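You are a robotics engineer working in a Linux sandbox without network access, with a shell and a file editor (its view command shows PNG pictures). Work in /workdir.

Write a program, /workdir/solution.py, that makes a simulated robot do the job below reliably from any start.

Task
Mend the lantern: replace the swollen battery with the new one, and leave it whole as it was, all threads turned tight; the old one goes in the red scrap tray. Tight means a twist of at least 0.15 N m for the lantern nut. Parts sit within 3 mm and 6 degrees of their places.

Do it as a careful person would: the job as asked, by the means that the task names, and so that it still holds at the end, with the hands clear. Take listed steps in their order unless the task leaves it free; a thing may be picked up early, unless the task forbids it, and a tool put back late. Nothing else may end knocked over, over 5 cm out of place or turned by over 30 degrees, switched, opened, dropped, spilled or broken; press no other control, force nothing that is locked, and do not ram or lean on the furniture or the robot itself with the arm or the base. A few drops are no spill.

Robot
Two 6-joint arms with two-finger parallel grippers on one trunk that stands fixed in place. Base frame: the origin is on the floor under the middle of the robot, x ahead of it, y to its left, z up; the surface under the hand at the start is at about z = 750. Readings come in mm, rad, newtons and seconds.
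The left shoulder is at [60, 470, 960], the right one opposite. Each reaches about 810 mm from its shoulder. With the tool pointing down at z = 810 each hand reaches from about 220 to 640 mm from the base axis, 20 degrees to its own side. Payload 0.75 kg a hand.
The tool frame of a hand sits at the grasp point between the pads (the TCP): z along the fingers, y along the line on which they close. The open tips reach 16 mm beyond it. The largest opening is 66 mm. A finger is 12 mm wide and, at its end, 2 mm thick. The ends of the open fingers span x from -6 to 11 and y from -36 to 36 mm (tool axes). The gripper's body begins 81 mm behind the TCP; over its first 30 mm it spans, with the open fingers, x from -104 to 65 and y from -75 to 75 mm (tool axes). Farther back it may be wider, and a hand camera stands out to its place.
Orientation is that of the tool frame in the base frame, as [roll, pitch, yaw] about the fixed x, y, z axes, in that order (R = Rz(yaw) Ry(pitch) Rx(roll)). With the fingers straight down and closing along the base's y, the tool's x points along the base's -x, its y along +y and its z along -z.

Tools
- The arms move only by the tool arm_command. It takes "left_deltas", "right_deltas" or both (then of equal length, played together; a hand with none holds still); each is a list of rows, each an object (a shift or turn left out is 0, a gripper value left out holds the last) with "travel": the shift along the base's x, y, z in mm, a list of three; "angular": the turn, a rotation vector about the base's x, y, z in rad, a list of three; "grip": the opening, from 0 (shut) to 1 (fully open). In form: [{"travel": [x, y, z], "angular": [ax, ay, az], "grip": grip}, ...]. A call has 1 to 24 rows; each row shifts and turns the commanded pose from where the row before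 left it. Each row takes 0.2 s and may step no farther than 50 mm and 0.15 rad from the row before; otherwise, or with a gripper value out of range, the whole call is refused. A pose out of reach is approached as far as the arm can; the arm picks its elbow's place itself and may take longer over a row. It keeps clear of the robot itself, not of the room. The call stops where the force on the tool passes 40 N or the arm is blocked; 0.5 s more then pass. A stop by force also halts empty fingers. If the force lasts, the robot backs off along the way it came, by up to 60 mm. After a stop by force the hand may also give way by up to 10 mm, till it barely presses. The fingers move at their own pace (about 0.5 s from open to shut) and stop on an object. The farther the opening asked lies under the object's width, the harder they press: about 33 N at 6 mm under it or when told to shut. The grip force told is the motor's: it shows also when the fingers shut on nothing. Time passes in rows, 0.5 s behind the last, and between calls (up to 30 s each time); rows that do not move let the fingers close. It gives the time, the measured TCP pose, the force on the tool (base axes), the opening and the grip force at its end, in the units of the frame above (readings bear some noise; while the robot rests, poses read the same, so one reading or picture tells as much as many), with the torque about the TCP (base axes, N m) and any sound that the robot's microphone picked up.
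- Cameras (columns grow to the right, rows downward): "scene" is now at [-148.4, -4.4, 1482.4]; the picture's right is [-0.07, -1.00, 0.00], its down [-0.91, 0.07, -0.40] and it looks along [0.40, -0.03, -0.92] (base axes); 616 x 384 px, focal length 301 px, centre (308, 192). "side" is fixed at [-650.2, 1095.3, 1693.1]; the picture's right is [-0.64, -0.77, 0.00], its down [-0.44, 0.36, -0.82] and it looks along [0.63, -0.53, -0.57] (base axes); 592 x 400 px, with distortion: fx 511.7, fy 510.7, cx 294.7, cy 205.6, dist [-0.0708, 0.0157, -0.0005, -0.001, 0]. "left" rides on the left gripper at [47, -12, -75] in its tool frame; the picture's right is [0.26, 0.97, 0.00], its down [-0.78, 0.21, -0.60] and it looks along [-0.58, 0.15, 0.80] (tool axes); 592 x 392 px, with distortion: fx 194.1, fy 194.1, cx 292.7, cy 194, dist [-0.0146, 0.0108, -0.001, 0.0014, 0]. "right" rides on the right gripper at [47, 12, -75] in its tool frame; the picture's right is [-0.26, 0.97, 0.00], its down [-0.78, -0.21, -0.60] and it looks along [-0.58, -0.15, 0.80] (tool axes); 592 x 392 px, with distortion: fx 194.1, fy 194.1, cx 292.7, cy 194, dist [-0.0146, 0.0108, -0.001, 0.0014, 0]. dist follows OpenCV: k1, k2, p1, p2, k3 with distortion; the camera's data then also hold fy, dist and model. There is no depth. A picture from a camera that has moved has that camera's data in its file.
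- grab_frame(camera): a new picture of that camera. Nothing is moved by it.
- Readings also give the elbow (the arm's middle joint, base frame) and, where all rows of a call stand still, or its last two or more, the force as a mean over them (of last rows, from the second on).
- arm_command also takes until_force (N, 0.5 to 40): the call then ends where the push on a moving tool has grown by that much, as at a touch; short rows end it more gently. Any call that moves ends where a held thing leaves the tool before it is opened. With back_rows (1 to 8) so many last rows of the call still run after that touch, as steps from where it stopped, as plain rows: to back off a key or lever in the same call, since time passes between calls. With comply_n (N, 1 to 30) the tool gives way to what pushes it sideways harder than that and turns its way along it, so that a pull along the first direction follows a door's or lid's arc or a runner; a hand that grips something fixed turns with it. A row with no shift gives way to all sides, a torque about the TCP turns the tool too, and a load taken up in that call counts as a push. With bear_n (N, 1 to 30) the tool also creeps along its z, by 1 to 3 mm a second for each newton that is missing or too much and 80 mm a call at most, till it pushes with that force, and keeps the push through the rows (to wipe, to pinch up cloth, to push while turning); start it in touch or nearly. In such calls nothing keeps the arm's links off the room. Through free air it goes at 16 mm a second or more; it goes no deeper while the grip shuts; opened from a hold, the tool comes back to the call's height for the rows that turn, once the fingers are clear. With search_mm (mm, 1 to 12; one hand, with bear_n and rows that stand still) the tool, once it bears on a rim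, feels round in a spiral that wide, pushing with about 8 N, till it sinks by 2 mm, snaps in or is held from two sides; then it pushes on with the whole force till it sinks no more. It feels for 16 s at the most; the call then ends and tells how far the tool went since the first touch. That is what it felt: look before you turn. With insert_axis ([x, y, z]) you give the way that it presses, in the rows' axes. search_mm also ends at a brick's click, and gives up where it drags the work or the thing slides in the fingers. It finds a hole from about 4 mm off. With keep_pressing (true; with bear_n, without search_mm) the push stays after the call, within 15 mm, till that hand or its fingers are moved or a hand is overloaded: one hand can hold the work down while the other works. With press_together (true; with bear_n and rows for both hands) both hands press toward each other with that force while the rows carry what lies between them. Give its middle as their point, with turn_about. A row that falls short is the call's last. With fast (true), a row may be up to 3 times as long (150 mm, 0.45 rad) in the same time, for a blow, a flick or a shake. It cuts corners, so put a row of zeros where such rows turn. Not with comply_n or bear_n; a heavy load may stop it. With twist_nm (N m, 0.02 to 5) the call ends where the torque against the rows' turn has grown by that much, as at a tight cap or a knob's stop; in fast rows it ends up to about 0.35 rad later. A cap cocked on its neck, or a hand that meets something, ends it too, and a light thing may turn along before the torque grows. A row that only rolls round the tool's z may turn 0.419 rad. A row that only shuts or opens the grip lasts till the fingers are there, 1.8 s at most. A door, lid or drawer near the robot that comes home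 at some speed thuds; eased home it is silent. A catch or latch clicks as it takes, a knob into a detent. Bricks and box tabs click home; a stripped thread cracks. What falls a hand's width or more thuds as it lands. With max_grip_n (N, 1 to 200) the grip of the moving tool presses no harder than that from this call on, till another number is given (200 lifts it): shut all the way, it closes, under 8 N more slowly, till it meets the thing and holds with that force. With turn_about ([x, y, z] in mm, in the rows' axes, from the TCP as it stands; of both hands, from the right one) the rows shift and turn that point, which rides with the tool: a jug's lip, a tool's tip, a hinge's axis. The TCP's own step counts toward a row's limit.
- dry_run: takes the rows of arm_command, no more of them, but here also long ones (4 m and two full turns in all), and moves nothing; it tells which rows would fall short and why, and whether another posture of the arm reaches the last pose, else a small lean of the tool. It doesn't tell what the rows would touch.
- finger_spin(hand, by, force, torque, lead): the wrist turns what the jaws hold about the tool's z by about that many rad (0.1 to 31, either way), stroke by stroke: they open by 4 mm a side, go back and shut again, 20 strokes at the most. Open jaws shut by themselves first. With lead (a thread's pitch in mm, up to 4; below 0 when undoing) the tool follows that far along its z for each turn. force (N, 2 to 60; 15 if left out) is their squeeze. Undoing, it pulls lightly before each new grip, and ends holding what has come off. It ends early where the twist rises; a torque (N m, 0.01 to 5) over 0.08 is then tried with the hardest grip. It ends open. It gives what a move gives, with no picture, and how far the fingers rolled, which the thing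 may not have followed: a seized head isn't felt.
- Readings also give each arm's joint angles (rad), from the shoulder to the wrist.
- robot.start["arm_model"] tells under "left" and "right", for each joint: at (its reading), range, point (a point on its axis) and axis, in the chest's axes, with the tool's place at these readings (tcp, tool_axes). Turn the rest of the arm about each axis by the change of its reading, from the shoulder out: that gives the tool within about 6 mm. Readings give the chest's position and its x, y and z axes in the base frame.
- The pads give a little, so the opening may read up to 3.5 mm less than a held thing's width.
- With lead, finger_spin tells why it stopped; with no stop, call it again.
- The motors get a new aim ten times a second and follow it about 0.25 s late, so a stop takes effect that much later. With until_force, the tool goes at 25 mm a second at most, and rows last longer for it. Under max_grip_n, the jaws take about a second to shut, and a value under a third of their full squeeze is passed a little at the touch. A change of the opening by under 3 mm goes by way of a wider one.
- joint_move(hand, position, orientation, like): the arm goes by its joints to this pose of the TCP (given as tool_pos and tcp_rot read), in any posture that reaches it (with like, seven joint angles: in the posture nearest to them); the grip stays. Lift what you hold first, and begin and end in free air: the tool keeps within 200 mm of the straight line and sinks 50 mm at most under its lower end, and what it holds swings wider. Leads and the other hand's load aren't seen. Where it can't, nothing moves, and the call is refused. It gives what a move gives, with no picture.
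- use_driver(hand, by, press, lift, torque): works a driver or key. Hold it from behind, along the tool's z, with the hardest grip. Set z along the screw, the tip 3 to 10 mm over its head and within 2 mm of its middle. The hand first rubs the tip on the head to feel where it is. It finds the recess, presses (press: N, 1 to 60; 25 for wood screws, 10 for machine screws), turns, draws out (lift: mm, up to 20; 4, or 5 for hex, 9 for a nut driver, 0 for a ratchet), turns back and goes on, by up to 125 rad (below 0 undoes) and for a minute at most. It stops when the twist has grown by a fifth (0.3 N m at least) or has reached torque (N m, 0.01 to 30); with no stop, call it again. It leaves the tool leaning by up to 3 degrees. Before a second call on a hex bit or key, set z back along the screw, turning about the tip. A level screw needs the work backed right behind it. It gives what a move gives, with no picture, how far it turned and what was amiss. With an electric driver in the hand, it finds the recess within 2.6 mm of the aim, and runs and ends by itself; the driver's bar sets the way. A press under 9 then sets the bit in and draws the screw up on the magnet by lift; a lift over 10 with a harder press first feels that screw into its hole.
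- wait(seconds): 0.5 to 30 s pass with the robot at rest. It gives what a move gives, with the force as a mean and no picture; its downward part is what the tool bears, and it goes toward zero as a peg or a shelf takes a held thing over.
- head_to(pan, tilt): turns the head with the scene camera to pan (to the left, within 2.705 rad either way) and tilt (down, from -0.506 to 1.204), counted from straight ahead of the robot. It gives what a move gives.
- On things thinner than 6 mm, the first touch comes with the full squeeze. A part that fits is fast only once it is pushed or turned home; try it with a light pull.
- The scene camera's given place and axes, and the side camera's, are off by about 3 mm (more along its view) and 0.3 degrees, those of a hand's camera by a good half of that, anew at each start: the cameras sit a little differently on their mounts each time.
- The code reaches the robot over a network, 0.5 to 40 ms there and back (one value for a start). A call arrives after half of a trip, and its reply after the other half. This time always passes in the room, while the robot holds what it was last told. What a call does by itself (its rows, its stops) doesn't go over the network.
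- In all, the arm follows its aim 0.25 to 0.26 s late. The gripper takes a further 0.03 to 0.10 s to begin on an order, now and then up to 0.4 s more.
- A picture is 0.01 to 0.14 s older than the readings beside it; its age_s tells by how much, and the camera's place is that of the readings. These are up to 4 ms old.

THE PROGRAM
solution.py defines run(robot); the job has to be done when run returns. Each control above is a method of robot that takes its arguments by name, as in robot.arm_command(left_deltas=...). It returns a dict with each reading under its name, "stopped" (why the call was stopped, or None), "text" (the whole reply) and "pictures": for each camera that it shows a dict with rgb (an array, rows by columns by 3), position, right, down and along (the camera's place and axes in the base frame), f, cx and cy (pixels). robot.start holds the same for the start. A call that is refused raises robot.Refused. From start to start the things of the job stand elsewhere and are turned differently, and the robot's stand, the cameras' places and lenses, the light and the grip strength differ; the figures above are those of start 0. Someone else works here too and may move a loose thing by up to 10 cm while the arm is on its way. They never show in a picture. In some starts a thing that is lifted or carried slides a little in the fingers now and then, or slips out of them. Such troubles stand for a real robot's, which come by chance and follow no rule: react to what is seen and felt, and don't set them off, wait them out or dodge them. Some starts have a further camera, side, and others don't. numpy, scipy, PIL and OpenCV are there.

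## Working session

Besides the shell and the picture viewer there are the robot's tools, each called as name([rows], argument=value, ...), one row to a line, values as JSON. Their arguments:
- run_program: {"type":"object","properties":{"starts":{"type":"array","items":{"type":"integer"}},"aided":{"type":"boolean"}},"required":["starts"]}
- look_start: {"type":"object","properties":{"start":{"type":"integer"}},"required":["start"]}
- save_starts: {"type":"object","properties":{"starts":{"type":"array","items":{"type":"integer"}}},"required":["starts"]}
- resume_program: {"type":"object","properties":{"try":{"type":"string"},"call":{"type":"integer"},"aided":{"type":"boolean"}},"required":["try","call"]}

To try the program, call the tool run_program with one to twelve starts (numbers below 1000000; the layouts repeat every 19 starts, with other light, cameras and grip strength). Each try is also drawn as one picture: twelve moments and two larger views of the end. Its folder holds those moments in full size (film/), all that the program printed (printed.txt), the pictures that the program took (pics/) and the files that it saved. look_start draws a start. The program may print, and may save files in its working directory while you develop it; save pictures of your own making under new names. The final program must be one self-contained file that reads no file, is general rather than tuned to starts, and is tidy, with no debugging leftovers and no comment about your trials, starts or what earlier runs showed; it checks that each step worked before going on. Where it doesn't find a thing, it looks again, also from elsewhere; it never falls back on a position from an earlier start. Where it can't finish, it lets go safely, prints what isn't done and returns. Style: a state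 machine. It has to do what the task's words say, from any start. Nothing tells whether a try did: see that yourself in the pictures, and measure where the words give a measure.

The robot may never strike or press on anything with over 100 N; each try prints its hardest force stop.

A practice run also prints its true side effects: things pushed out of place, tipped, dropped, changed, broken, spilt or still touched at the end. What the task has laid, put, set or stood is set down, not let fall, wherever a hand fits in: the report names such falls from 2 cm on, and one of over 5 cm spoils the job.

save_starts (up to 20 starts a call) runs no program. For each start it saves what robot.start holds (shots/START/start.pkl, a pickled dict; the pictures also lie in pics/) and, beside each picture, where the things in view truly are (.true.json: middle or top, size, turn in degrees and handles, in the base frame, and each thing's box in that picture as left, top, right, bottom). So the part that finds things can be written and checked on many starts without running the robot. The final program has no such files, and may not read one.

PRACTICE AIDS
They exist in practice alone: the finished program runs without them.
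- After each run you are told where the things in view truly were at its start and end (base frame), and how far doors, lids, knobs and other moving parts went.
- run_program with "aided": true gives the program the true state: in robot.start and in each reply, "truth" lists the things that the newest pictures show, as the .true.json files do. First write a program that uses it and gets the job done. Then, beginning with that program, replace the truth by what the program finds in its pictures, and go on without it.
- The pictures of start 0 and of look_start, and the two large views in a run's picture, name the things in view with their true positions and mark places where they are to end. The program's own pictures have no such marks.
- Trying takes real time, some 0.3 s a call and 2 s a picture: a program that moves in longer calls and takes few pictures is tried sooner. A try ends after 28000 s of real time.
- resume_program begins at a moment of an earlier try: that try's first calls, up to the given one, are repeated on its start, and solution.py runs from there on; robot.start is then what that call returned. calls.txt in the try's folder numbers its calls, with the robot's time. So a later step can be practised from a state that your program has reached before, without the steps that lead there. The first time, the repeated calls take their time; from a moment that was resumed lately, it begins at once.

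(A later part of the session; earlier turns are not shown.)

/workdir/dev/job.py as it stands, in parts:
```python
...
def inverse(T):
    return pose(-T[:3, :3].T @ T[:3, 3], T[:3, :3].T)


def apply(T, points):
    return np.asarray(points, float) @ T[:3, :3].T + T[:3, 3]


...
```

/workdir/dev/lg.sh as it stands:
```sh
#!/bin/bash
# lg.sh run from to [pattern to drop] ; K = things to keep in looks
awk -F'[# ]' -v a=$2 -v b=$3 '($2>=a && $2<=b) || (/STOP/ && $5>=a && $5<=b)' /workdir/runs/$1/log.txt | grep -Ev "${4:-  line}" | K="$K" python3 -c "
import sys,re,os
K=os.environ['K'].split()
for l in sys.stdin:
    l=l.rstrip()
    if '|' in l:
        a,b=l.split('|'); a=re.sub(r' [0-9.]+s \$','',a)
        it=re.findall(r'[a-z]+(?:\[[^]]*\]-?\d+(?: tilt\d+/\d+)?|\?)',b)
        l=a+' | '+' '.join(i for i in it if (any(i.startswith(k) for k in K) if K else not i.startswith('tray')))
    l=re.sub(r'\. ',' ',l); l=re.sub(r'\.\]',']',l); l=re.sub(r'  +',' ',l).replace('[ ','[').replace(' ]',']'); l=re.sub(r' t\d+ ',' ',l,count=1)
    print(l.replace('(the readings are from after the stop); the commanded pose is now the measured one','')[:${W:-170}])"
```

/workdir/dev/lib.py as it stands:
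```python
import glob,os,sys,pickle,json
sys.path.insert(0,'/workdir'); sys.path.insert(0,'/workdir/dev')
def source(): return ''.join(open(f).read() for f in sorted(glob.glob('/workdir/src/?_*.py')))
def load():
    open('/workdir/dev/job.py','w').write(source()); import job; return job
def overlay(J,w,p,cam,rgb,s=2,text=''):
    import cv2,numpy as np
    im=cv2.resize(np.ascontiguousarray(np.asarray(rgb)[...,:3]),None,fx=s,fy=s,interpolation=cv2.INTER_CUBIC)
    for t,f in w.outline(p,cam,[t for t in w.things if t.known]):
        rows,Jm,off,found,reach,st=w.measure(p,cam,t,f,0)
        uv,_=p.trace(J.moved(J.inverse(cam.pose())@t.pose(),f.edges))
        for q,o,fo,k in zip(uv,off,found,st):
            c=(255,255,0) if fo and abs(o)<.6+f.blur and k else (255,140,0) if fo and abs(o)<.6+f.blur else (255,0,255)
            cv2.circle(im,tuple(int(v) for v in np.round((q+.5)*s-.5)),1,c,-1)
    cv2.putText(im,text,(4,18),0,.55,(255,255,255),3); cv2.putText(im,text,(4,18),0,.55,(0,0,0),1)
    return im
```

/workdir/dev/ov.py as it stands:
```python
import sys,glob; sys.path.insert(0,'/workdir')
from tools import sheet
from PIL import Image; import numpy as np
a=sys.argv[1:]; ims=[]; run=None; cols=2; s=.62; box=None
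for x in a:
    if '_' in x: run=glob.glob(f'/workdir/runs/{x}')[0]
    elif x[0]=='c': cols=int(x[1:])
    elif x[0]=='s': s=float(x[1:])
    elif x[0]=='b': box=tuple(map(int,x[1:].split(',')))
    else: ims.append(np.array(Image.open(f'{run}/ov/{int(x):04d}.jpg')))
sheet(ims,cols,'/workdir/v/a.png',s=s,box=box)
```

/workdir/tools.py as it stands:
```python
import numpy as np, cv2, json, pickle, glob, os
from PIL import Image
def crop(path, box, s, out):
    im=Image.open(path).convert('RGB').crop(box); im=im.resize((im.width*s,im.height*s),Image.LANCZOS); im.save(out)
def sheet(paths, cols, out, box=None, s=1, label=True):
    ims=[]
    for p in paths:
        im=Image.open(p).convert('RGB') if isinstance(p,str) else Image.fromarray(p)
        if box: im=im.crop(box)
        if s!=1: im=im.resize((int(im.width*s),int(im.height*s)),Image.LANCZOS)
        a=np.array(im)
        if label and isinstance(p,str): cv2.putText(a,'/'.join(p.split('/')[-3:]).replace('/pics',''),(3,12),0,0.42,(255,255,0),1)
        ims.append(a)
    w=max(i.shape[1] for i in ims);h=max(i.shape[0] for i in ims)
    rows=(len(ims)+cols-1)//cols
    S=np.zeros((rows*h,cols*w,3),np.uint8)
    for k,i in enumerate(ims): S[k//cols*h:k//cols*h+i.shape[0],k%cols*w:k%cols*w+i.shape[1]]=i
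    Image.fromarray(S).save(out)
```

View /workdir/v/a.png

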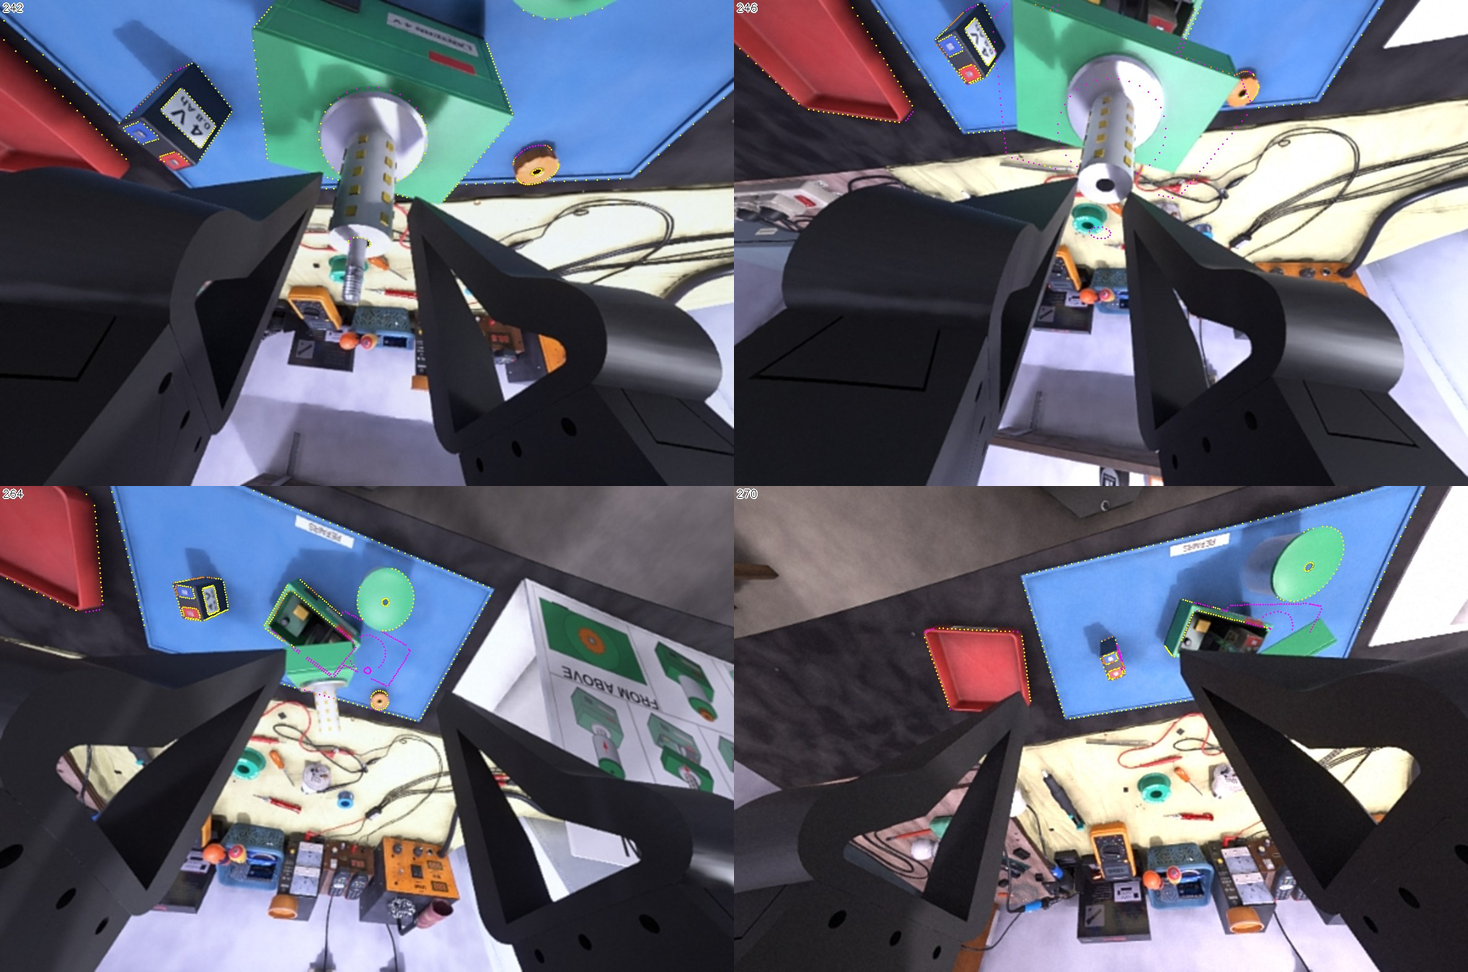

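```bash
cd /workdir/dev; cat vw.py | head -40; cat > slides.py <<'E'
import sys,pickle,glob,numpy as np
from lib import *
J=load()
np.set_printoptions(linewidth=200,suppress=True,precision=1)
def views(run):
    f=open(f'/workdir/runs/{run}/views.pkl','rb')
    while True:
        try: yield pickle.load(f)
        except EOFError: return
H={'lantern deck':39,'lantern globe':34,'lantern nut':8,'new battery':32,'swollen battery':32}
for run in sys.argv[1:]:
    print(run); last={}
    for v in views(run):
        if v['tool'] is None or v['gap']>60: continue
        for n,h in H.items():
            t=v['truth'].get(n)
            if not t or 'centre' not in t: continue
            rel=np.array(t['centre'])-v['tool'][:3,3]
            W={'lantern deck':[20],'lantern globe':[55],'lantern nut':[26.5]}.get(n,[33,21])
            loc=J.apply(J.inverse(v['tool']),t['centre'])
            if np.hypot(*rel[:2])<25 and -70<rel[2]<0:
                held=any(abs(v['gap']-w)<3.5 for w in W)
                if n in last and held and np.linalg.norm(loc-last[n][1])>4: print('  ',v['n'],n,'moved in hand',loc-last[n][1],'since',last[n][0],'z',t['centre'][2],'tilt',t['tilt'],'gap',v['gap'])
                last[n]=(v['n'],loc)
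E
OMP_NUM_THREADS=1 python slides.py 011_start{1,3,5,6,8,9,12,14} 010_start0 009_start{0,14,15} 008_start{0,15}
```

```text
import pickle,numpy as np,cv2,glob
from lib import load
J=load()
def views(run):
    out=[]
    with open(f'/workdir/runs/{run}/views.pkl','rb') as f:
        while True:
            try: out.append(pickle.load(f))
            except EOFError: return out
def rgb(v): return cv2.imdecode(v['jpg'],1)
def pic(v): return J.Picture(dict(v['pic'],rgb=rgb(v)))
def rect(v,T,o,u,w,ur,wr,s=6):
    """picture warped onto plane o+a*u+b*w of frame T"""
    a,b=np.meshgrid(np.arange(ur[0],ur[1],1/s),np.arange(wr[1],wr[0],-1/s))
    P=np.array(o)+a[...,None]*u+b[...,None]*w
    px=pic(v).project(J.apply(J.inverse(v['cam'])@T,P))
    im=cv2.remap(rgb(v),px.astype(np.float32),None,cv2.INTER_CUBIC)
    for k in range(int(np.ceil(ur[0]/10))*10,ur[1],10): im[::6,int((k-ur[0])*s)]=(255,255,0) if k else (255,0,255)
    for k in range(int(np.ceil(wr[0]/10))*10,wr[1],10): im[min(int((wr[1]-k)*s),len(im)-1),::6]=(255,255,0) if k else (255,0,255)
    cv2.putText(im,str(v['n']),(2,12),0,.45,(255,255,255),1)
    return im
H=dict(base=74.5,deck=39,globe=34,nut=8,battery=32,board=-1.5,tray=15)
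def gauge(v):
    """estimate = G @ truth, from the board"""
    tr=v['truth'].get('blue repair board'); T=v['things']['repair board']
    if not tr: return None
    A=J.upright(tr['centre'],np.radians(tr['yaw']))@J.pose((0,0,1.5)); 
    if abs(J.wrap(J.yaw_of(A)-J.yaw_of(T)))>2: A=A@J.upright((0,0,0),np.pi)
    G=T@J.inverse(A); G[2,3]=0
    return G
def true(v,name):
    tr=v['truth'].get(name); G=gauge(v)
    if not tr or G is None or 'centre' not in tr: return None
    return G@J.upright(tr['centre'],np.radians(tr['yaw']))@J.pose((0,0,-H[name.split()[-1]]))
011_start1
   67 lantern nut moved in hand [ 0.8  5.7 -0.3] since 62 z 919.0 tilt 1 gap 26.2
   80 lantern nut moved in hand [-0.3  8.2  1.4] since 73 z 919.0 tilt 1 gap 26.2
   93 lantern nut moved in hand [ 1.   7.  -0.8] since 86 z 925.0 tilt 0 gap 26.2
   95 lantern nut moved in hand [ 9.6 -3.7 -0.1] since 93 z 925.0 tilt 1 gap 26.2
   130 lantern globe moved in hand [ 17.   -0.9 -28. ] since 86 z 943.0 tilt 0 gap 54.8
   167 lantern deck moved in hand [-2.7  8.7  1.5] since 163 z 958.0 tilt 1 gap 21.1
   278 new battery moved in hand [ 6.9 -4.1 -1.3] since 275 z 903.0 tilt 0 gap 33.2
   503 lantern deck moved in hand [ 3.  -7.5 -1.9] since 499 z 962.0 tilt 0 gap 21.1
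   704 lantern deck moved in hand [5.3 7.3 3.9] since 700 z 957.0 tilt 5 gap 19.7
   737 lantern deck moved in hand [ 6.9  2.1 -2.4] since 734 z 963.0 tilt 0 gap 21.1
   757 lantern deck moved in hand [-4.2  3.8  1.9] since 739 z 1067.0 tilt 1 gap 21.1
   870 lantern nut moved in hand [-6.6  2.2 -0.1] since 867 z 938.0 tilt 2 gap 26.7
   966 lantern nut moved in hand [0.5 2.1 8.6] since 962 z 919.0 tilt 9 gap 25.9
011_start3
   77 lantern nut moved in hand [ 2.9  6.  12.6] since 66 z 911.0 tilt 0 gap 26.0
   81 lantern nut moved in hand [-2.6 -7.1 -0.6] since 77 z 914.0 tilt 3 gap 26.0
   85 lantern nut moved in hand [  2.4   0.1 -16.1] since 81 z 919.0 tilt 6 gap 26.0
   105 lantern nut moved in hand [ 3.  -1.1  3. ] since 101 z 909.0 tilt 38 gap 27.6
011_start5
   85 lantern nut moved in hand [ 4.1 -0.2 -2. ] since 78 z 919.0 tilt 1 gap 26.2
   110 lantern nut moved in hand [ 3.8  0.2 -2.8] since 103 z 924.0 tilt 0 gap 26.2
   113 lantern nut moved in hand [-7.3 -6.3  1.2] since 110 z 913.0 tilt 3 gap 26.2
   141 lantern globe moved in hand [ -2.9  -5.7 -37.9] since 110 z 942.0 tilt 0 gap 54.2
   176 lantern deck moved in hand [ 7.7 -3.4 -1.7] since 173 z 955.0 tilt 1 gap 21.0
   245 swollen battery moved in hand [ 4.  -0.2  3.6] since 240 z 808.0 tilt 1 gap 33.2
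   284 new battery moved in hand [-4.5 -5.4  1.4] since 281 z 965.0 tilt 1 gap 33.4
   325 lantern deck moved in hand [-7.2  3.9  2.3] since 322 z 962.0 tilt 0 gap 21.0
   432 lantern nut moved in hand [-2.7  1.5 -2.6] since 427 z 787.0 tilt 1 gap 26.6
   436 lantern nut moved in hand [3.2 7.1 0.2] since 432 z 939.0 tilt 3 gap 26.6
011_start6
   96 lantern nut moved in hand [ 3.7  2.6 -1.5] since 90 z 921.0 tilt 0 gap 26.0
   118 lantern nut moved in hand [-4.5 -8.4 -0.9] since 116 z 930.0 tilt 2 gap 26.0
   148 lantern globe moved in hand [  6.   -5.3 -26.1] since 110 z 945.0 tilt 0 gap 55.0
   191 lantern deck moved in hand [-3.3  3.9  1.9] since 188 z 960.0 tilt 1 gap 21.1
   229 swollen battery moved in hand [4.2 2.7 1.1] since 226 z 958.0 tilt 1 gap 33.2
   459 lantern deck moved in hand [ 2.1 -3.8 -0.2] since 456 z 962.0 tilt 0 gap 21.0
   564 lantern nut moved in hand [2.5 6.2 0.5] since 561 z 932.0 tilt 2 gap 26.9
011_start8
   94 lantern nut moved in hand [ 8.2  6.4 -1.4] since 87 z 920.0 tilt 1 gap 26.2
   106 lantern nut moved in hand [11.4  7.8 -0.6] since 100 z 921.0 tilt 1 gap 26.6
   121 lantern nut moved in hand [8.2 9.8 0.8] since 114 z 924.0 tilt 0 gap 26.8
   123 lantern nut moved in hand [ 5.4 -8.7  1.1] since 121 z 925.0 tilt 1 gap 26.2
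   152 lantern globe moved in hand [  2.5  -7.4 -40. ] since 121 z 944.0 tilt 1 gap 53.2
   188 lantern deck moved in hand [-0.1 -6.7 -0.7] since 185 z 957.0 tilt 0 gap 21.1
   298 new battery moved in hand [ 4.4 -2.2 -0.8] since 296 z 807.0 tilt 0 gap 33.2
   330 new battery moved in hand [ 1.5 -3.7 -0.1] since 327 z 808.0 tilt 1 gap 33.2
   390 new battery moved in hand [-2.  -5.1 -0.2] since 387 z 964.0 tilt 2 gap 33.2
   439 lantern deck moved in hand [1.  5.2 0.9] since 436 z 964.0 tilt 1 gap 21.1
   495 lantern globe moved in hand [ 2.4 -1.6  5.4] since 492 z 959.0 tilt 2 gap 55.1
   539 lantern nut moved in hand [-10.3   8.5  -0.6] since 535 z 933.0 tilt 1 gap 26.6
   565 lantern nut moved in hand [-0.9 -6.7 -0.2] since 561 z 921.0 tilt 0 gap 26.2
011_start9
   79 lantern nut moved in hand [ 3.9  2.6 -4.3] since 71 z 924.0 tilt 0 gap 26.2
   93 lantern nut moved in hand [ 3.   4.5 -1.8] since 86 z 926.0 tilt 1 gap 26.2
   106 lantern nut moved in hand [1.7 5.5 0.3] since 100 z 927.0 tilt 1 gap 26.2
   109 lantern nut moved in hand [ 8.8  3.7 -1.2] since 106 z 949.0 tilt 0 gap 26.2
   145 lantern globe moved in hand [ 13.8   6.9 -28.4] since 100 z 942.0 tilt 1 gap 54.7
   188 lantern deck moved in hand [ 3.9 -1.  -1.5] since 185 z 959.0 tilt 1 gap 21.3
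   222 swollen battery moved in hand [-3.3  5.1  0.8] since 219 z 953.0 tilt 1 gap 33.1
   260 swollen battery moved in hand [ 1.3 -2.9  4. ] since 255 z 808.0 tilt 1 gap 33.4
   263 swollen battery moved in hand [-4.9  3.9 -0.3] since 260 z 870.0 tilt 2 gap 33.4
   328 new battery moved in hand [ 3.  -3.3 -0.9] since 326 z 804.0 tilt 0 gap 33.1
   402 lantern deck moved in hand [-4.4  1.1  1. ] since 399 z 964.0 tilt 1 gap 20.9
   454 lantern globe moved in hand [-6.1  0.8  0.7] since 161 z 806.0 tilt 1 gap 53.6
   548 lantern globe moved in hand [-1.9 -8.9  5.1] since 518 z 814.0 tilt 1 gap 55.5
   551 lantern globe moved in hand [2.3 4.1 0.5] since 548 z 959.0 tilt 1 gap 55.5
   605 lantern nut moved in hand [-7.8 -3.9 -1.1] since 602 z 946.0 tilt 2 gap 26.2
   624 lantern nut moved in hand [-0.4 -7.1 -0.5] since 620 z 920.0 tilt 0 gap 26.2
011_start12
011_start14
   106 lantern nut moved in hand [ 3.6  6.6 -3.5] since 95 z 919.0 tilt 1 gap 26.1
   121 lantern nut moved in hand [3.  4.  0.8] since 115 z 918.0 tilt 1 gap 26.1
   185 lantern nut moved in hand [ 0.8  1.9 -4.9] since 174 z 935.0 tilt 0 gap 26.1
   187 lantern nut moved in hand [ 6.4 -1.8  0.5] since 185 z 936.0 tilt 1 gap 26.1
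   213 lantern globe moved in hand [ 23.7  -1.7 -34.7] since 174 z 943.0 tilt 1 gap 53.1
   246 lantern deck moved in hand [11.8  2.1 22.9] since 242 z 927.0 tilt 0 gap 20.8
010_start0
009_start0
   78 lantern nut moved in hand [ 0.6  4.2 -0. ] since 72 z 919.0 tilt 1 gap 26.4
   90 lantern nut moved in hand [1.3 6.2 0.3] since 84 z 924.0 tilt 0 gap 26.2
   93 lantern nut moved in hand [10.  -4.8 -0.2] since 90 z 925.0 tilt 0 gap 26.2
   122 lantern globe moved in hand [ 10.1  -5.2 -37.8] since 90 z 944.0 tilt 0 gap 53.2
   125 lantern globe moved in hand [-1.3  5.7 -1. ] since 122 z 956.0 tilt 1 gap 53.2
   367 lantern nut moved in hand [-8.4  3.  -0.7] since 364 z 937.0 tilt 2 gap 26.0
   380 lantern nut moved in hand [-1.  -4.5  0.1] since 376 z 921.0 tilt 1 gap 26.0
009_start14
   114 lantern nut moved in hand [ 5.9  6.1 -2.6] since 106 z 920.0 tilt 1 gap 26.1
   126 lantern nut moved in hand [ 6.9  6.8 -0.7] since 120 z 921.0 tilt 1 gap 26.4
   144 lantern nut moved in hand [ 5.6  6.8 -1.3] since 137 z 930.0 tilt 0 gap 26.1
   146 lantern nut moved in hand [11.  -5.6  1. ] since 144 z 929.0 tilt 0 gap 26.1
   174 lantern globe moved in hand [ 23.7  -9.3 -31.8] since 137 z 945.0 tilt 1 gap 53.5
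   177 lantern globe moved in hand [3.2 9.9 0.8] since 174 z 958.0 tilt 0 gap 53.5
   245 swollen battery moved in hand [11.6 12.2 -3.4] since 242 z 954.0 tilt 2 gap 33.3
009_start15
   67 lantern nut moved in hand [ 4.   6.9 -3.7] since 58 z 921.0 tilt 1 gap 26.4
   80 lantern nut moved in hand [ 3.2  7.3 -0.1] since 73 z 920.0 tilt 1 gap 26.4
   92 lantern nut moved in hand [ 3.3  7.7 -0.2] since 86 z 927.0 tilt 0 gap 26.2
   94 lantern nut moved in hand [14.  -2.4  1. ] since 92 z 926.0 tilt 1 gap 26.2
   124 lantern globe moved in hand [ 19.   -1.3 -27.4] since 86 z 946.0 tilt 0 gap 54.4
   127 lantern globe moved in hand [-3.7 11.5  0.2] since 124 z 958.0 tilt 1 gap 54.4
   194 swollen battery moved in hand [ 3.4  4.1 -0.4] since 191 z 955.0 tilt 2 gap 33.2
008_start0Traceback (most recent call last):
  File "/workdir/dev/slides.py", line 13, in <module>
    for v in views(run):
             ~~~~~^^^^^
  File "/workdir/dev/slides.py", line 6, in views
    f=open(f'/workdir/runs/{run}/views.pkl','rb')
FileNotFoundError: [Errno 2] No such file or directory: '/workdir/runs/008_start0/views.pkl'
```

```bash
cd /workdir; K="base new" W=170 dev/lg.sh 011_start1 256 424 | cut -c1-150 | grep -v "grip\|lower" | head -90
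```

```text
#256 look r [364.6 -307.5 858.9] y26.1 t14.3 g43.2 | 
#256 STATE fit_new_battery
#256 plan new battery ('left', 'lean -0.20', '[293.7 82.1 761] y-45.2 t0.0') 0.0s
#261 look l [377.3 133.1 1101.1] y88.9 t11.4 g43.2 | base[4.7 -2.1 0.5]-0 new[4.7 -2.7 0]-0
#263 look l [399.5 102.8 862.3] y88.7 t11.1 g43.2 | base[5.4 -2.2 0.5]0 new[4.5 -2.8 0]-0
#269 look l [397 103 821.8] y88.6 t11.5 g43.2 | base[5.7 -2.3 0.5]0 new[4.5 -2.8 0]-0
#275 look l [398.2 104.2 842.5] y88.7 t11.5 g33.2 | new[3.9 -3.1 0.6]0 tilt1/1 base[5.7 -2.3 0.5]0
#275 plan new battery None 0.0s
#275 plan new battery ('left', 'lean -0.20', '[264.3 -33.7 756] y-41.9 t0.0') 0.9s
#278 look l [263.5 -34.9 937.6] y-43.0 t11.3 g33.2 | new[2.8 -2.6 1]0 base[4.5 -2.2 0.5]0
#280 look l [263.5 -35 841.7] y-42.6 t11.2 g33.2 | new[2.7 -2.6 1.3]-0
#286 look l [265 -33.5 822.4] y-42.0 t11.3 g33.2 | new[2.4 -2.1 0.9]-1
#290 look l [264.9 -33.5 863.5] y-42.4 t11.2 g43.2 | base[4.4 -1.9 0.5]0 new[3 -2.6 -0]-0
#290 plan new battery ('left', 'lean -0.20', '[293.3 82.1 761] y-45.0 t0.0') 0.0s
#292 look l [266 -33.7 864.8] y-41.2 t11.4 g43.2 | base[4.4 -1.9 0.5]0 new[3 -2.6 -0]-0
#298 look l [264.1 -34.6 822.5] y-41.4 t11.3 g43.2 | new[2.9 -2.5 -0]-0
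#305 look l [265.2 -33.1 842.2] y-41.7 t11.1 g33.2 | new[2.6 -2.8 1.1]-0 tilt1/1 base[4.3 -1.8 0.5]0
#305 plan new battery None 0.0s
#305 plan new battery ('left', 'lean -0.20', '[264.3 -33.6 756] y-41.9 t0.0') 0.9s
#307 look l [265.2 -33.5 840.9] y-41.6 t11.4 g33.2 | new[2.5 -2.5 0.8]-0 base[4.3 -1.8 0.5]-0
#313 look l [265.2 -34.1 822.8] y-41.6 t11.3 g33.2 | new[2.5 -3 0.7]0 tilt1/0
#317 look l [265.5 -34.7 864.5] y-41.7 t11.3 g43.2 | base[4.2 -1.8 0.5]0 new[2.8 -3.2 -0]0
#317 plan new battery ('left', 'lean -0.20', '[293.1 82.3 761] y-45.0 t0.0') 0.0s
#319 look l [265.1 -35.5 866.3] y-41.7 t11.7 g43.2 | base[4.2 -1.8 0.5]0 new[2.8 -3.2 -0]1
#326 look l [264.2 -35 822.7] y-41.5 t11.4 g43.2 | new[2.8 -3.1 -0]0
#331 look l [266.1 -35.7 843.1] y-41.4 t11.3 g33.2 | new[2.7 -3.1 1.4]-1 tilt2/2 base[4.2 -1.8 0.5]-0
#331 plan new battery None 0.0s
#331 plan new battery ('left', 'lean -0.20', '[264.2 -33.6 756] y-41.9 t0.0') 0.9s
#333 look l [266.9 -34.8 841.9] y-41.3 t11.4 g33.2 | new[3 -2.8 1.1]0 tilt1/0 base[4.2 -1.8 0.5]-0
#339 look l [267.5 -35.1 823.7] y-41.4 t12.1 g33.2 | new[2.5 -2.1 1.1]-1 tilt1/0 base[3 -1.6 0.5]1
#343 look l [268.8 -36.6 866.3] y-41.7 t12.3 g43.2 | base[3.6 -1.7 0.5]1 new[3.4 -2.3 -0]-1
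#343 SETBACK fit_new_battery Setback('no arm can bring the new battery to its place')
#343 RECOVER
#346 STATE fit_new_battery
#346 plan new battery ('left', 'lean -0.20', '[292.2 82.1 761] y-44.3 t0.0') 0.0s
#348 look l [266.4 -34.5 959.8] y-41.4 t11.7 g43.2 | base[3.8 -1.9 0.5]1 new[3.4 -2.4 -0]-0
#350 look l [266.2 -35.6 862.6] y-41.3 t11.6 g43.2 | base[3.8 -1.9 0.5]1 new[3.4 -2.4 -0]-0
#356 look l [265.2 -35.2 822.3] y-41.4 t11.3 g43.2 | new[3.3 -2.3 -0]-0
#359 look l [266.4 -35.3 842.2] y-41.4 t11.0 g33.2 | new[2.5 -2.5 1.1]-1 tilt1/1 base[3.8 -1.9 0.5]1
#359 plan new battery None 0.0s
#359 plan new battery ('left', 'lean -0.19', '[264.3 -33.6 756] y-41.9 t0.0') 0.9s
#361 look l [265.4 -34.9 841.4] y-41.3 t11.1 g33.2 | new[2.3 -2.5 1.3]-1 base[3.7 -1.9 0.5]1
#367 look l [265.4 -35.3 822.1] y-41.5 t11.2 g33.2 | new[2.2 -1.9 1]-0 base[3.7 -1.9 0.5]1
#371 look l [266.4 -35.8 865.9] y-41.1 t11.0 g43.2 | base[3.7 -2 0.5]1 new[2.6 -3.2 -0]-0
#371 plan new battery ('left', 'lean -0.20', '[292.4 81.9 761] y-44.3 t0.0') 0.0s
#373 look l [265.5 -35.9 866.9] y-41.1 t11.7 g43.2 | base[3.7 -2 0.5]1 new[2.6 -3.2 -0]-0
#380 look l [264.1 -35.6 821.9] y-41.2 t11.4 g43.2 | new[2.6 -3.1 -0]-0
#383 look l [264.7 -35.1 841.5] y-41.0 t11.0 g33.2 | new[2.4 -2.6 0.6]-0 tilt1/1 base[3.7 -2 0.5]1
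#383 plan new battery None 0.0s
#383 plan new battery ('left', 'lean -0.20', '[264.2 -33.6 756] y-42.0 t0.0') 0.9s
#385 look l [265.5 -33.9 840.1] y-41.5 t11.1 g33.2 | new[2.7 -2.9 1.3]0 tilt1/0 base[3.7 -2 0.5]1
#391 look l [265.3 -35 821.7] y-41.4 t11.5 g33.2 | new[2.6 -2.2 1]0 base[3.7 -2 0.5]1
#395 look l [266.5 -35.8 864] y-41.5 t11.6 g43.2 | base[3.7 -1.9 0.5]1 new[3 -2.7 -0]1
#395 plan new battery ('left', 'lean -0.20', '[292.3 81.9 761] y-44.3 t0.0') 0.0s
#397 look l [264.5 -36.6 865.3] y-41.5 t11.6 g43.2 | base[3.7 -1.9 0.5]1 new[3 -2.7 -0]1
#404 look l [264.5 -36.8 823.3] y-41.7 t11.4 g43.2 | base[3.6 -2 0.5]1 new[3 -2.7 -0]0
#408 look l [267.3 -35.9 843.3] y-41.3 t11.3 g33.2 | new[2 -2.2 0.5]-1 base[3.6 -2 0.5]1
#408 plan new battery None 0.0s
#408 plan new battery ('left', 'lean -0.20', '[264.2 -33.6 756] y-42.0 t0.0') 0.9s
#410 look l [265.7 -34.9 842.8] y-41.2 t11.1 g33.2 | new[2.3 -2.2 1]-1 base[3.6 -1.9 0.5]1
#416 look l [265.5 -35 822.8] y-41.3 t11.2 g33.2 | new[2 -2.4 1]-1 base[3.6 -1.9 0.5]1
#420 look l [265.4 -36.3 866] y-41.4 t11.3 g43.2 | base[3.6 -1.9 0.5]1 new[2.4 -2.9 -0]-1
#420 SETBACK fit_new_battery Setback('no arm can bring the new battery to its place')
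#420 RECOVER
#423 STATE fit_new_battery
#423 plan new battery ('left', 'lean -0.20', '[292.3 81.9 761] y-44.3 t0.0') 0.0s
```

```bash
cd /workdir; K="base deck" W=150 dev/lg.sh 011_start1 483 760 | grep -v "grip" | head -120
```

```text
#483 look l [295.3 79.9 870.2] y-44.9 t12.2 g43.2 | base[3.6 -1.6 0.5]0 deck[4.5 -2.2 0]-0
#483 STATE fit_deck
#483 plan lantern deck ('left', 'lean -0.40', '[312.6 62.4 806] y135.3 t0.0') 0.0s
#486 look l [351.3 178.8 948.3] y93.7 t22.1 g38.1 | deck[4.4 -2.4 0]-0
#488 look l [349.1 178.2 867.6] y93.5 t22.1 g38.1 | base[3.6 -1.8 0.5]0 deck[4.3 -2.4 0]-0
#494 lower 22.0..0.0 -> -0.5
#495 look l [349.3 178.4 827.7] y93.3 t22.4 g38.1 | base[3.7 -1.9 0.5]0 deck[4.3 -2.4 0]-0
#499 look l [351 178 850] y93.9 t22.3 g21.1 | deck[3.3 -2.6 0.2]-0 base[3.7 -1.9 0.5]0
#499 plan lantern deck ('left', 'lean -0.40', '[312.7 62.1 806] y135.2 t0.0') 0.0s
#503 look l [313.2 60.8 994.4] y-134.9 t22.8 g21.1 | deck[2.8 -3.4 -0.2]-0 base[3.7 -1.9 0.5]0
#507 look l [313.2 60.7 983.4] y-134.6 t22.9 g21.1 | deck[2.8 -3.5 -0.1]-1 base[3.7 -1.9 0.5]0
#529 lower 106.0..-10.0 -> 2.5
#530 look l [313.6 60 880.8] y-134.4 t22.9 g21.1 | deck[3.2 -2.9 0.3]-1 base[3.8 -1.8 0.5]0
#532 look l [314.3 58.8 886.1] y-134.3 t22.8 g21.1 | deck[3.1 -3.1 -0.2]-1 base[3 -0.8 -0.5]1 tilt1/0
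#539 look l [313.4 59.4 887.5] y-134.6 t23.0 g21.1 | deck[3.3 -2.8 0.1]0
#539 SETBACK fit_deck Setback('the lantern base is not where it was')
#539 RECOVER
#545 look head | base[3.3 -3.1 0.5]2
#545 STATE fit_deck
#545 plan lantern deck ('left', 'lean -0.40', '[313.3 57.9 806] y132.5 t0.0') 0.0s
#547 look l [313.2 55.5 1101.6] y-137.1 t23.1 g21.1 | deck[2.9 -3.9 0.7]0 tilt1/1 base[4.7 -2 0.5]-1
#549 look l [315.5 57.6 982.2] y-137.7 t22.1 g21.1 | deck[3.3 -3.4 0.2]-1 base[4.5 -1.7 0.5]-1
#574 lower 106.0..-10.0 -> 2.7
#575 look l [317 57.3 881.5] y-137.1 t22.4 g21.1 | deck[2.9 -2.8 0.7]-0 base[2.3 -1.6 0.5]3
#577 look l [317.3 56.7 885.8] y-137.0 t22.4 g21.1 | deck[3.2 -3.2 -0.1]-0 base[2.4 -0.6 0.5]4
#582 look l [315.5 56.9 888.1] y-137.2 t22.4 g21.1 | deck[3.4 -3.2 0.2]-0
#582 SETBACK fit_deck Setback('the lantern base is not where it was')
#582 RECOVER
#588 look head | 
#590 look head | base[3.1 -2.7 0.5]2
#590 STATE fit_deck
#590 plan lantern deck ('left', 'lean -0.39', '[316.1 55.3 806] y125.2 t0.0') 0.0s
#592 look l [315.8 53.2 1102.4] y-141.8 t22.6 g20.5 | deck[2.8 -3.2 0.5]-1 tilt1/1
#594 look l [317.2 52.5 982.7] y-130.8 t21.6 g20.5 | deck[3.3 -3.1 0.8]0 base[3.8 -1.8 0.5]0
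#600 look l [316.4 54.1 984.4] y-132.8 t21.6 g20.2 | deck[2.5 -2.5 0.5]0 base[3.8 -1.8 0.5]0
#624 lower 106.0..-10.0 -> 3.1
#625 look l [317.7 53.8 881.6] y-132.1 t22.0 g20.2 | deck[3.8 -2.7 0.8]0 base[3.4 -0.8 0.5]-0
#627 look l [318.2 54.1 887] y-132.0 t21.8 g20.2 | deck[3.3 -2.3 0.3]-0 base[3.5 -0.8 0.5]-0
#636 lower 9.8..-10.0 -> 3.4
#637 look l [317.7 53.7 881.2] y-132.7 t22.2 g20.2 | deck[2.9 -2.8 1.1]-1 tilt0/3 base[3.8 -1.3 0.5]0
#639 look l [318.6 53.3 886.2] y-132.5 t22.0 g20.0 | deck[2.2 -3 0.9]-0 tilt1/3 base[3.9 -1.5 0.5]0
#641 look l [320.2 54.8 888.6] y-131.9 t25.5 g20.0 | deck[2.6 -3.2 1.7]-1 tilt3/0 base[3 -1.5 -0.5]0
#645 look l [320.3 54.9 887.7] y-131.8 t25.8 g20.0 | deck[2.6 -3 1.6]-1 tilt3/1 base[3.9 -2.1 0.5]0
#651 lower 10.2..-10.0 -> 4.8
#652 look l [320.2 53.3 882] y-131.6 t25.7 g20.0 | deck[2.8 -3 0.1]-0 tilt1/0 base[4.1 -1 0.5]0
#654 look l [321 52.3 887.2] y-131.6 t25.6 g20.0 | deck[3.6 -2.8 0.4]-1 tilt1/0 base[3.2 -1.4 -0.5]0 tilt1/0
#660 look l [318.5 52.5 887.5] y-129.4 t25.4 g19.7 | deck[3.1 -2.4 0.6]-1 base[4.2 -1.4 -0.5]0 tilt1/0
#665 lower 10.1..-10.0 -> 3.3
#666 look l [319.8 52.5 881.5] y-129.2 t25.5 g19.7 | deck[3.5 -2.2 0.7]-1 base[3.4 -1.6 0.5]-0
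#668 look l [320.8 52.1 886.1] y-129.0 t25.4 g19.7 | deck[2.5 -3.5 1.1]-1 tilt0/3 base[3.5 -0.8 -0.5]-0
#674 look l [322.1 54.3 886.9] y-129.1 t28.5 g19.7 | deck[2.5 -3.3 1.3]-0 tilt3/0 base[3.6 -1.8 -0.5]-0 tilt1/0
#676 look l [321.7 54.5 887.2] y-129.1 t28.5 g19.7 | deck[2.3 -3.1 1.6]-0 tilt3/0 base[3.7 -1.9 -0.5]-0 tilt1/0
#679 lower 9.7..-10.0 -> 5.3
#680 look l [321.1 53 882.2] y-128.6 t28.9 g19.7 | deck[2 -2.3 1.6]-1 tilt2/1 base[4.1 -0.8 0.5]-0
#682 look l [321.6 52.1 885.9] y-128.7 t28.8 g19.7 | deck[2.5 -3.1 1.4]-0 tilt1/1 base[4.2 -0.8 -0.5]-0
#686 look l [323.1 52.7 887.8] y-128.4 t30.2 g19.7 | deck[2.2 -3 1.6]-1 tilt3/0 base[3.8 -1.1 -0.5]-1 tilt1/0
#691 lower 11.6..-10.0 -> 6.2
#692 look l [322.5 50.8 882.6] y-128.5 t30.7 g19.7 | deck[1.9 -2.9 2.1]-0 tilt2/1 base[5.2 1.9 -0.5]-4 tilt1/0
#694 look l [322.8 49.4 886.4] y-128.6 t30.7 g19.7 | deck[2.1 -3.3 2.1]-0 tilt2/1 base[4.1 2.5 -0.5]-5 tilt1/0
#700 look l [325.1 54.3 889.1] y-127.8 t31.3 g19.7 | deck[2.5 -2.7 2]-1 tilt3/1 base[1.6 -32.5 -1.5]89 tilt2/0
#700 SETBACK fit_deck Setback('the goal has moved')
#700 RECOVER
#701 STATE fit_deck
#701 plan lantern deck None 0.0s
#701 plan lantern deck ('left', 'lean -0.55', '[374.1 162.4 756] y-87.1 t0.0') 9.4s
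#704 look l [370.2 161.2 996.2] y24.7 t31.2 g19.7 | deck[2.7 -2.9 1.3]-1 tilt5/5
#706 look l [375.9 163.4 851.9] y25.6 t26.0 g19.7 | deck[4.1 -2.7 1]-1 tilt1/0
#711 lower 20.0..-10.0 -> 0.8
#712 look l [375.1 162.4 833.9] y25.6 t26.3 g19.7 | deck[3.7 -2.7 0.9]-0
#716 look l [374.8 161.6 873.9] y26.1 t26.1 g37.5 | deck[4 -2.5 0]-0
#716 plan lantern deck ('left', 'lean -0.40', '[322.6 20.4 806] y41.1 t0.0') 0.0s
#720 look l [373.3 159.2 994] y-175.9 t22.9 g37.5 | deck[3.8 -2.7 0]-0
#722 look l [373.7 158.6 868.6] y-176.1 t22.7 g37.5 | deck[3.8 -2.7 0]-0
#728 lower 22.0..0.0 -> -0.0
#729 look l [374.2 159.1 827.7] y-176.2 t22.9 g37.5 | base[3 -27.7 0.5]86 deck[3.6 -2.6 0]-0
#734 look l [373.8 158.5 849.4] y-176.4 t22.8 g21.1 | deck[3.2 -2.2 0.1]-0
#734 plan lantern deck ('left', 'lean -0.40', '[327 24.3 806] y42.3 t0.0') 0.0s
#737 look l [327.3 22.8 997.9] y-47.6 t23.0 g21.1 | deck[3 -2.8 0.5]-1 base[3.9 -30.3 0.5]89
#739 look l [328.8 21 984.9] y-44.5 t22.8 g21.1 | deck[3.5 -2.6 0.4]-0
#739 SETBACK fit_deck Setback('the lantern base is not where it was')
#739 RECOVER
#745 look head | 
#747 look head | 
#749 look head | 
#752 look r [278.9 -39.1 1025.5] y-0.1 t0.3 g65.9 | base[4 -1.5 0.5]-1
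#752 STATE fit_deck
#752 plan lantern deck ('left', 'lean -0.40', '[328 50.5 806] y135.2 t0.0') 0.0s
#757 look l [318.4 69 1102] y44.9 t22.6 g21.1 | deck[2 -2.5 0.7]-0 tilt1/0 base[3.9 -1.5 0.5]-0
#759 look l [326.2 50.7 984.6] y45.4 t22.4 g21.1 | deck[2.8 -1.8 0.2]-1 tilt1/0 base[3.7 -1.5 0.5]-0
```

```bash
cd /workdir; python dev/ov.py 011_start1 483 507 530 539 c2 s.62;  K="base deck" W=150 dev/lg.sh 011_start1 505 533 XXX | tail -22;  K="base deck" W=150 dev/lg.sh 011_start1 760 804 | grep -v "grip" | head -120
```

```text
#513 line l [313.1 62.3 966.2] err [0 -0.7 2.3] [-4 -3 -4] F [4.7, -5.3, 2.0]
#514 line l [313.1 62.3 960.4] err [0.2 -0.4 0.4] [-1 -3 -2] F [1.5, -0.9, 3.3]
#515 line l [313.1 62.3 954.6] err [0.2 0.1 0.8] [1 -3 -2] F [1.6, -1.8, 3.5]
#516 line l [313.1 62.3 948.8] err [0.6 0.1 0.1] [2 -4 1] F [2.5, -2.3, 2.6]
#517 line l [313.1 62.3 943] err [0.7 0.2 -0.3] [3 -5 -3] F [1.2, -0.6, 3.5]
#518 line l [313.1 62.3 937.2] err [0.3 0.4 -0.7] [3 -5 -4] F [0.8, -1.7, 3.2]
#519 line l [313.1 62.3 931.4] err [0.3 0.5 -0.8] [4 -4 -2] F [0.4, 1.1, 2.2]
#520 line l [313.1 62.3 925.6] err [-0.3 0 0] [1 -0 -2] F [1.1, -1.8, 3.7]
#521 line l [313.1 62.3 919.8] err [0.4 -0.5 0.5] [4 -1 -2] F [2.3, -1.1, 3.6]
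#522 line l [313.1 62.3 914] err [0.4 -0.4 -0.1] [5 -1 -3] F [3.0, -1.4, 3.2]
#523 line l [313.1 62.3 908.2] err [0.2 -0.2 1.7] [-2 -4 -2] F [5.2, -5.5, 1.0]
#524 line l [313.1 62.3 902.4] err [0.7 -0.4 0.4] [-0 -6 -0] F [2.3, -1.4, 2.6]
#525 line l [313.1 62.3 896.6] err [0.3 0 -0.7] [0 -2 -2] F [-0.7, 1.4, 2.2]
#526 line l [313.1 62.3 890.8] err [0.6 0.3 0.2] [4 1 -2] F [1.7, -0.4, 3.3]
#527 line l [313.1 62.3 885] err [1.2 0.7 -0.6] [5 -2 -3] F [1.8, -0.9, 3.9]
#528 line l [313.1 62.3 879.2] err [1 0.7 1.2] [3 -3 -1] F [4.9, -0.7, 10.4]
#529 line l [313.1 62.3 873.4] err [1.4 0.2 6.7] [-2 -3 2] F [5.1, 2.0, 17.0]
#529 lower 106.0..-10.0 -> 2.5
#530 look l [313.6 60 880.8] y-134.4 t22.9 g21.1 | deck[3.2 -2.9 0.3]-1 base[3.8 -1.8 0.5]0
#531 line l [313.6 60 886.8] err [0.8 1 -0.8] [5 0 -0] F [-1.0, 1.0, -6.7]
#532 look l [314.3 58.8 886.1] y-134.3 t22.8 g21.1 | deck[3.1 -3.1 -0.2]-1 base[3 -0.8 -0.5]1 tilt1/0
#533 line l [313.2 62.1 886.7] err [1.1 0.3 0.6] [-1 -6 2] F [8.9, -9.9, -2.0]
#782 lower 106.0..-10.0 -> 4.1
#783 look l [327.4 50.2 883.9] y46.0 t22.9 g21.1 | deck[3.3 -2.4 0.2]-0 base[3.6 -1.6 0.5]-0
#785 look l [327.3 50.6 889.8] y46.1 t23.2 g21.1 | deck[3.2 -1.7 0.1]-0 tilt1/1 base[3.7 -1.8 0.5]-0
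#787 look l [326.8 50.4 890.4] y49.0 t22.5 g21.1 | deck[3.4 -2.1 -0.3]-0 tilt1/0 base[3.7 -1.8 0.5]-0
#791 lower 9.2..-10.0 -> 3.0
#792 look l [327.6 50.1 883.7] y49.5 t22.9 g21.1 | deck[2.6 -1.4 -0]-0 base[3.8 -1.8 0.5]-0
#794 look l [327.5 50.4 889.1] y49.6 t23.2 g21.1 | deck[2.4 -1.8 0.4]0 tilt1/1 base[3.8 -1.8 0.5]-0
#799 lower 9.0..-10.0 -> 0.4
#800 look l [327.9 50.3 880.7] y49.4 t22.6 g21.1 | deck[2.8 -1.3 0.1]-0 base[3.9 -1.8 0.5]-0
#804 look l [327.8 50.9 922.4] y49.6 t23.0 g38.1 | base[4.1 -1.4 0.5]-0 deck[2.4 -1.7 0.1]-0
#804 STATE fit_globe
#804 plan lantern globe ('left', 'lean -0.20', '[328.1 49.6 830] y158.2 t0.0') 0.0s
```

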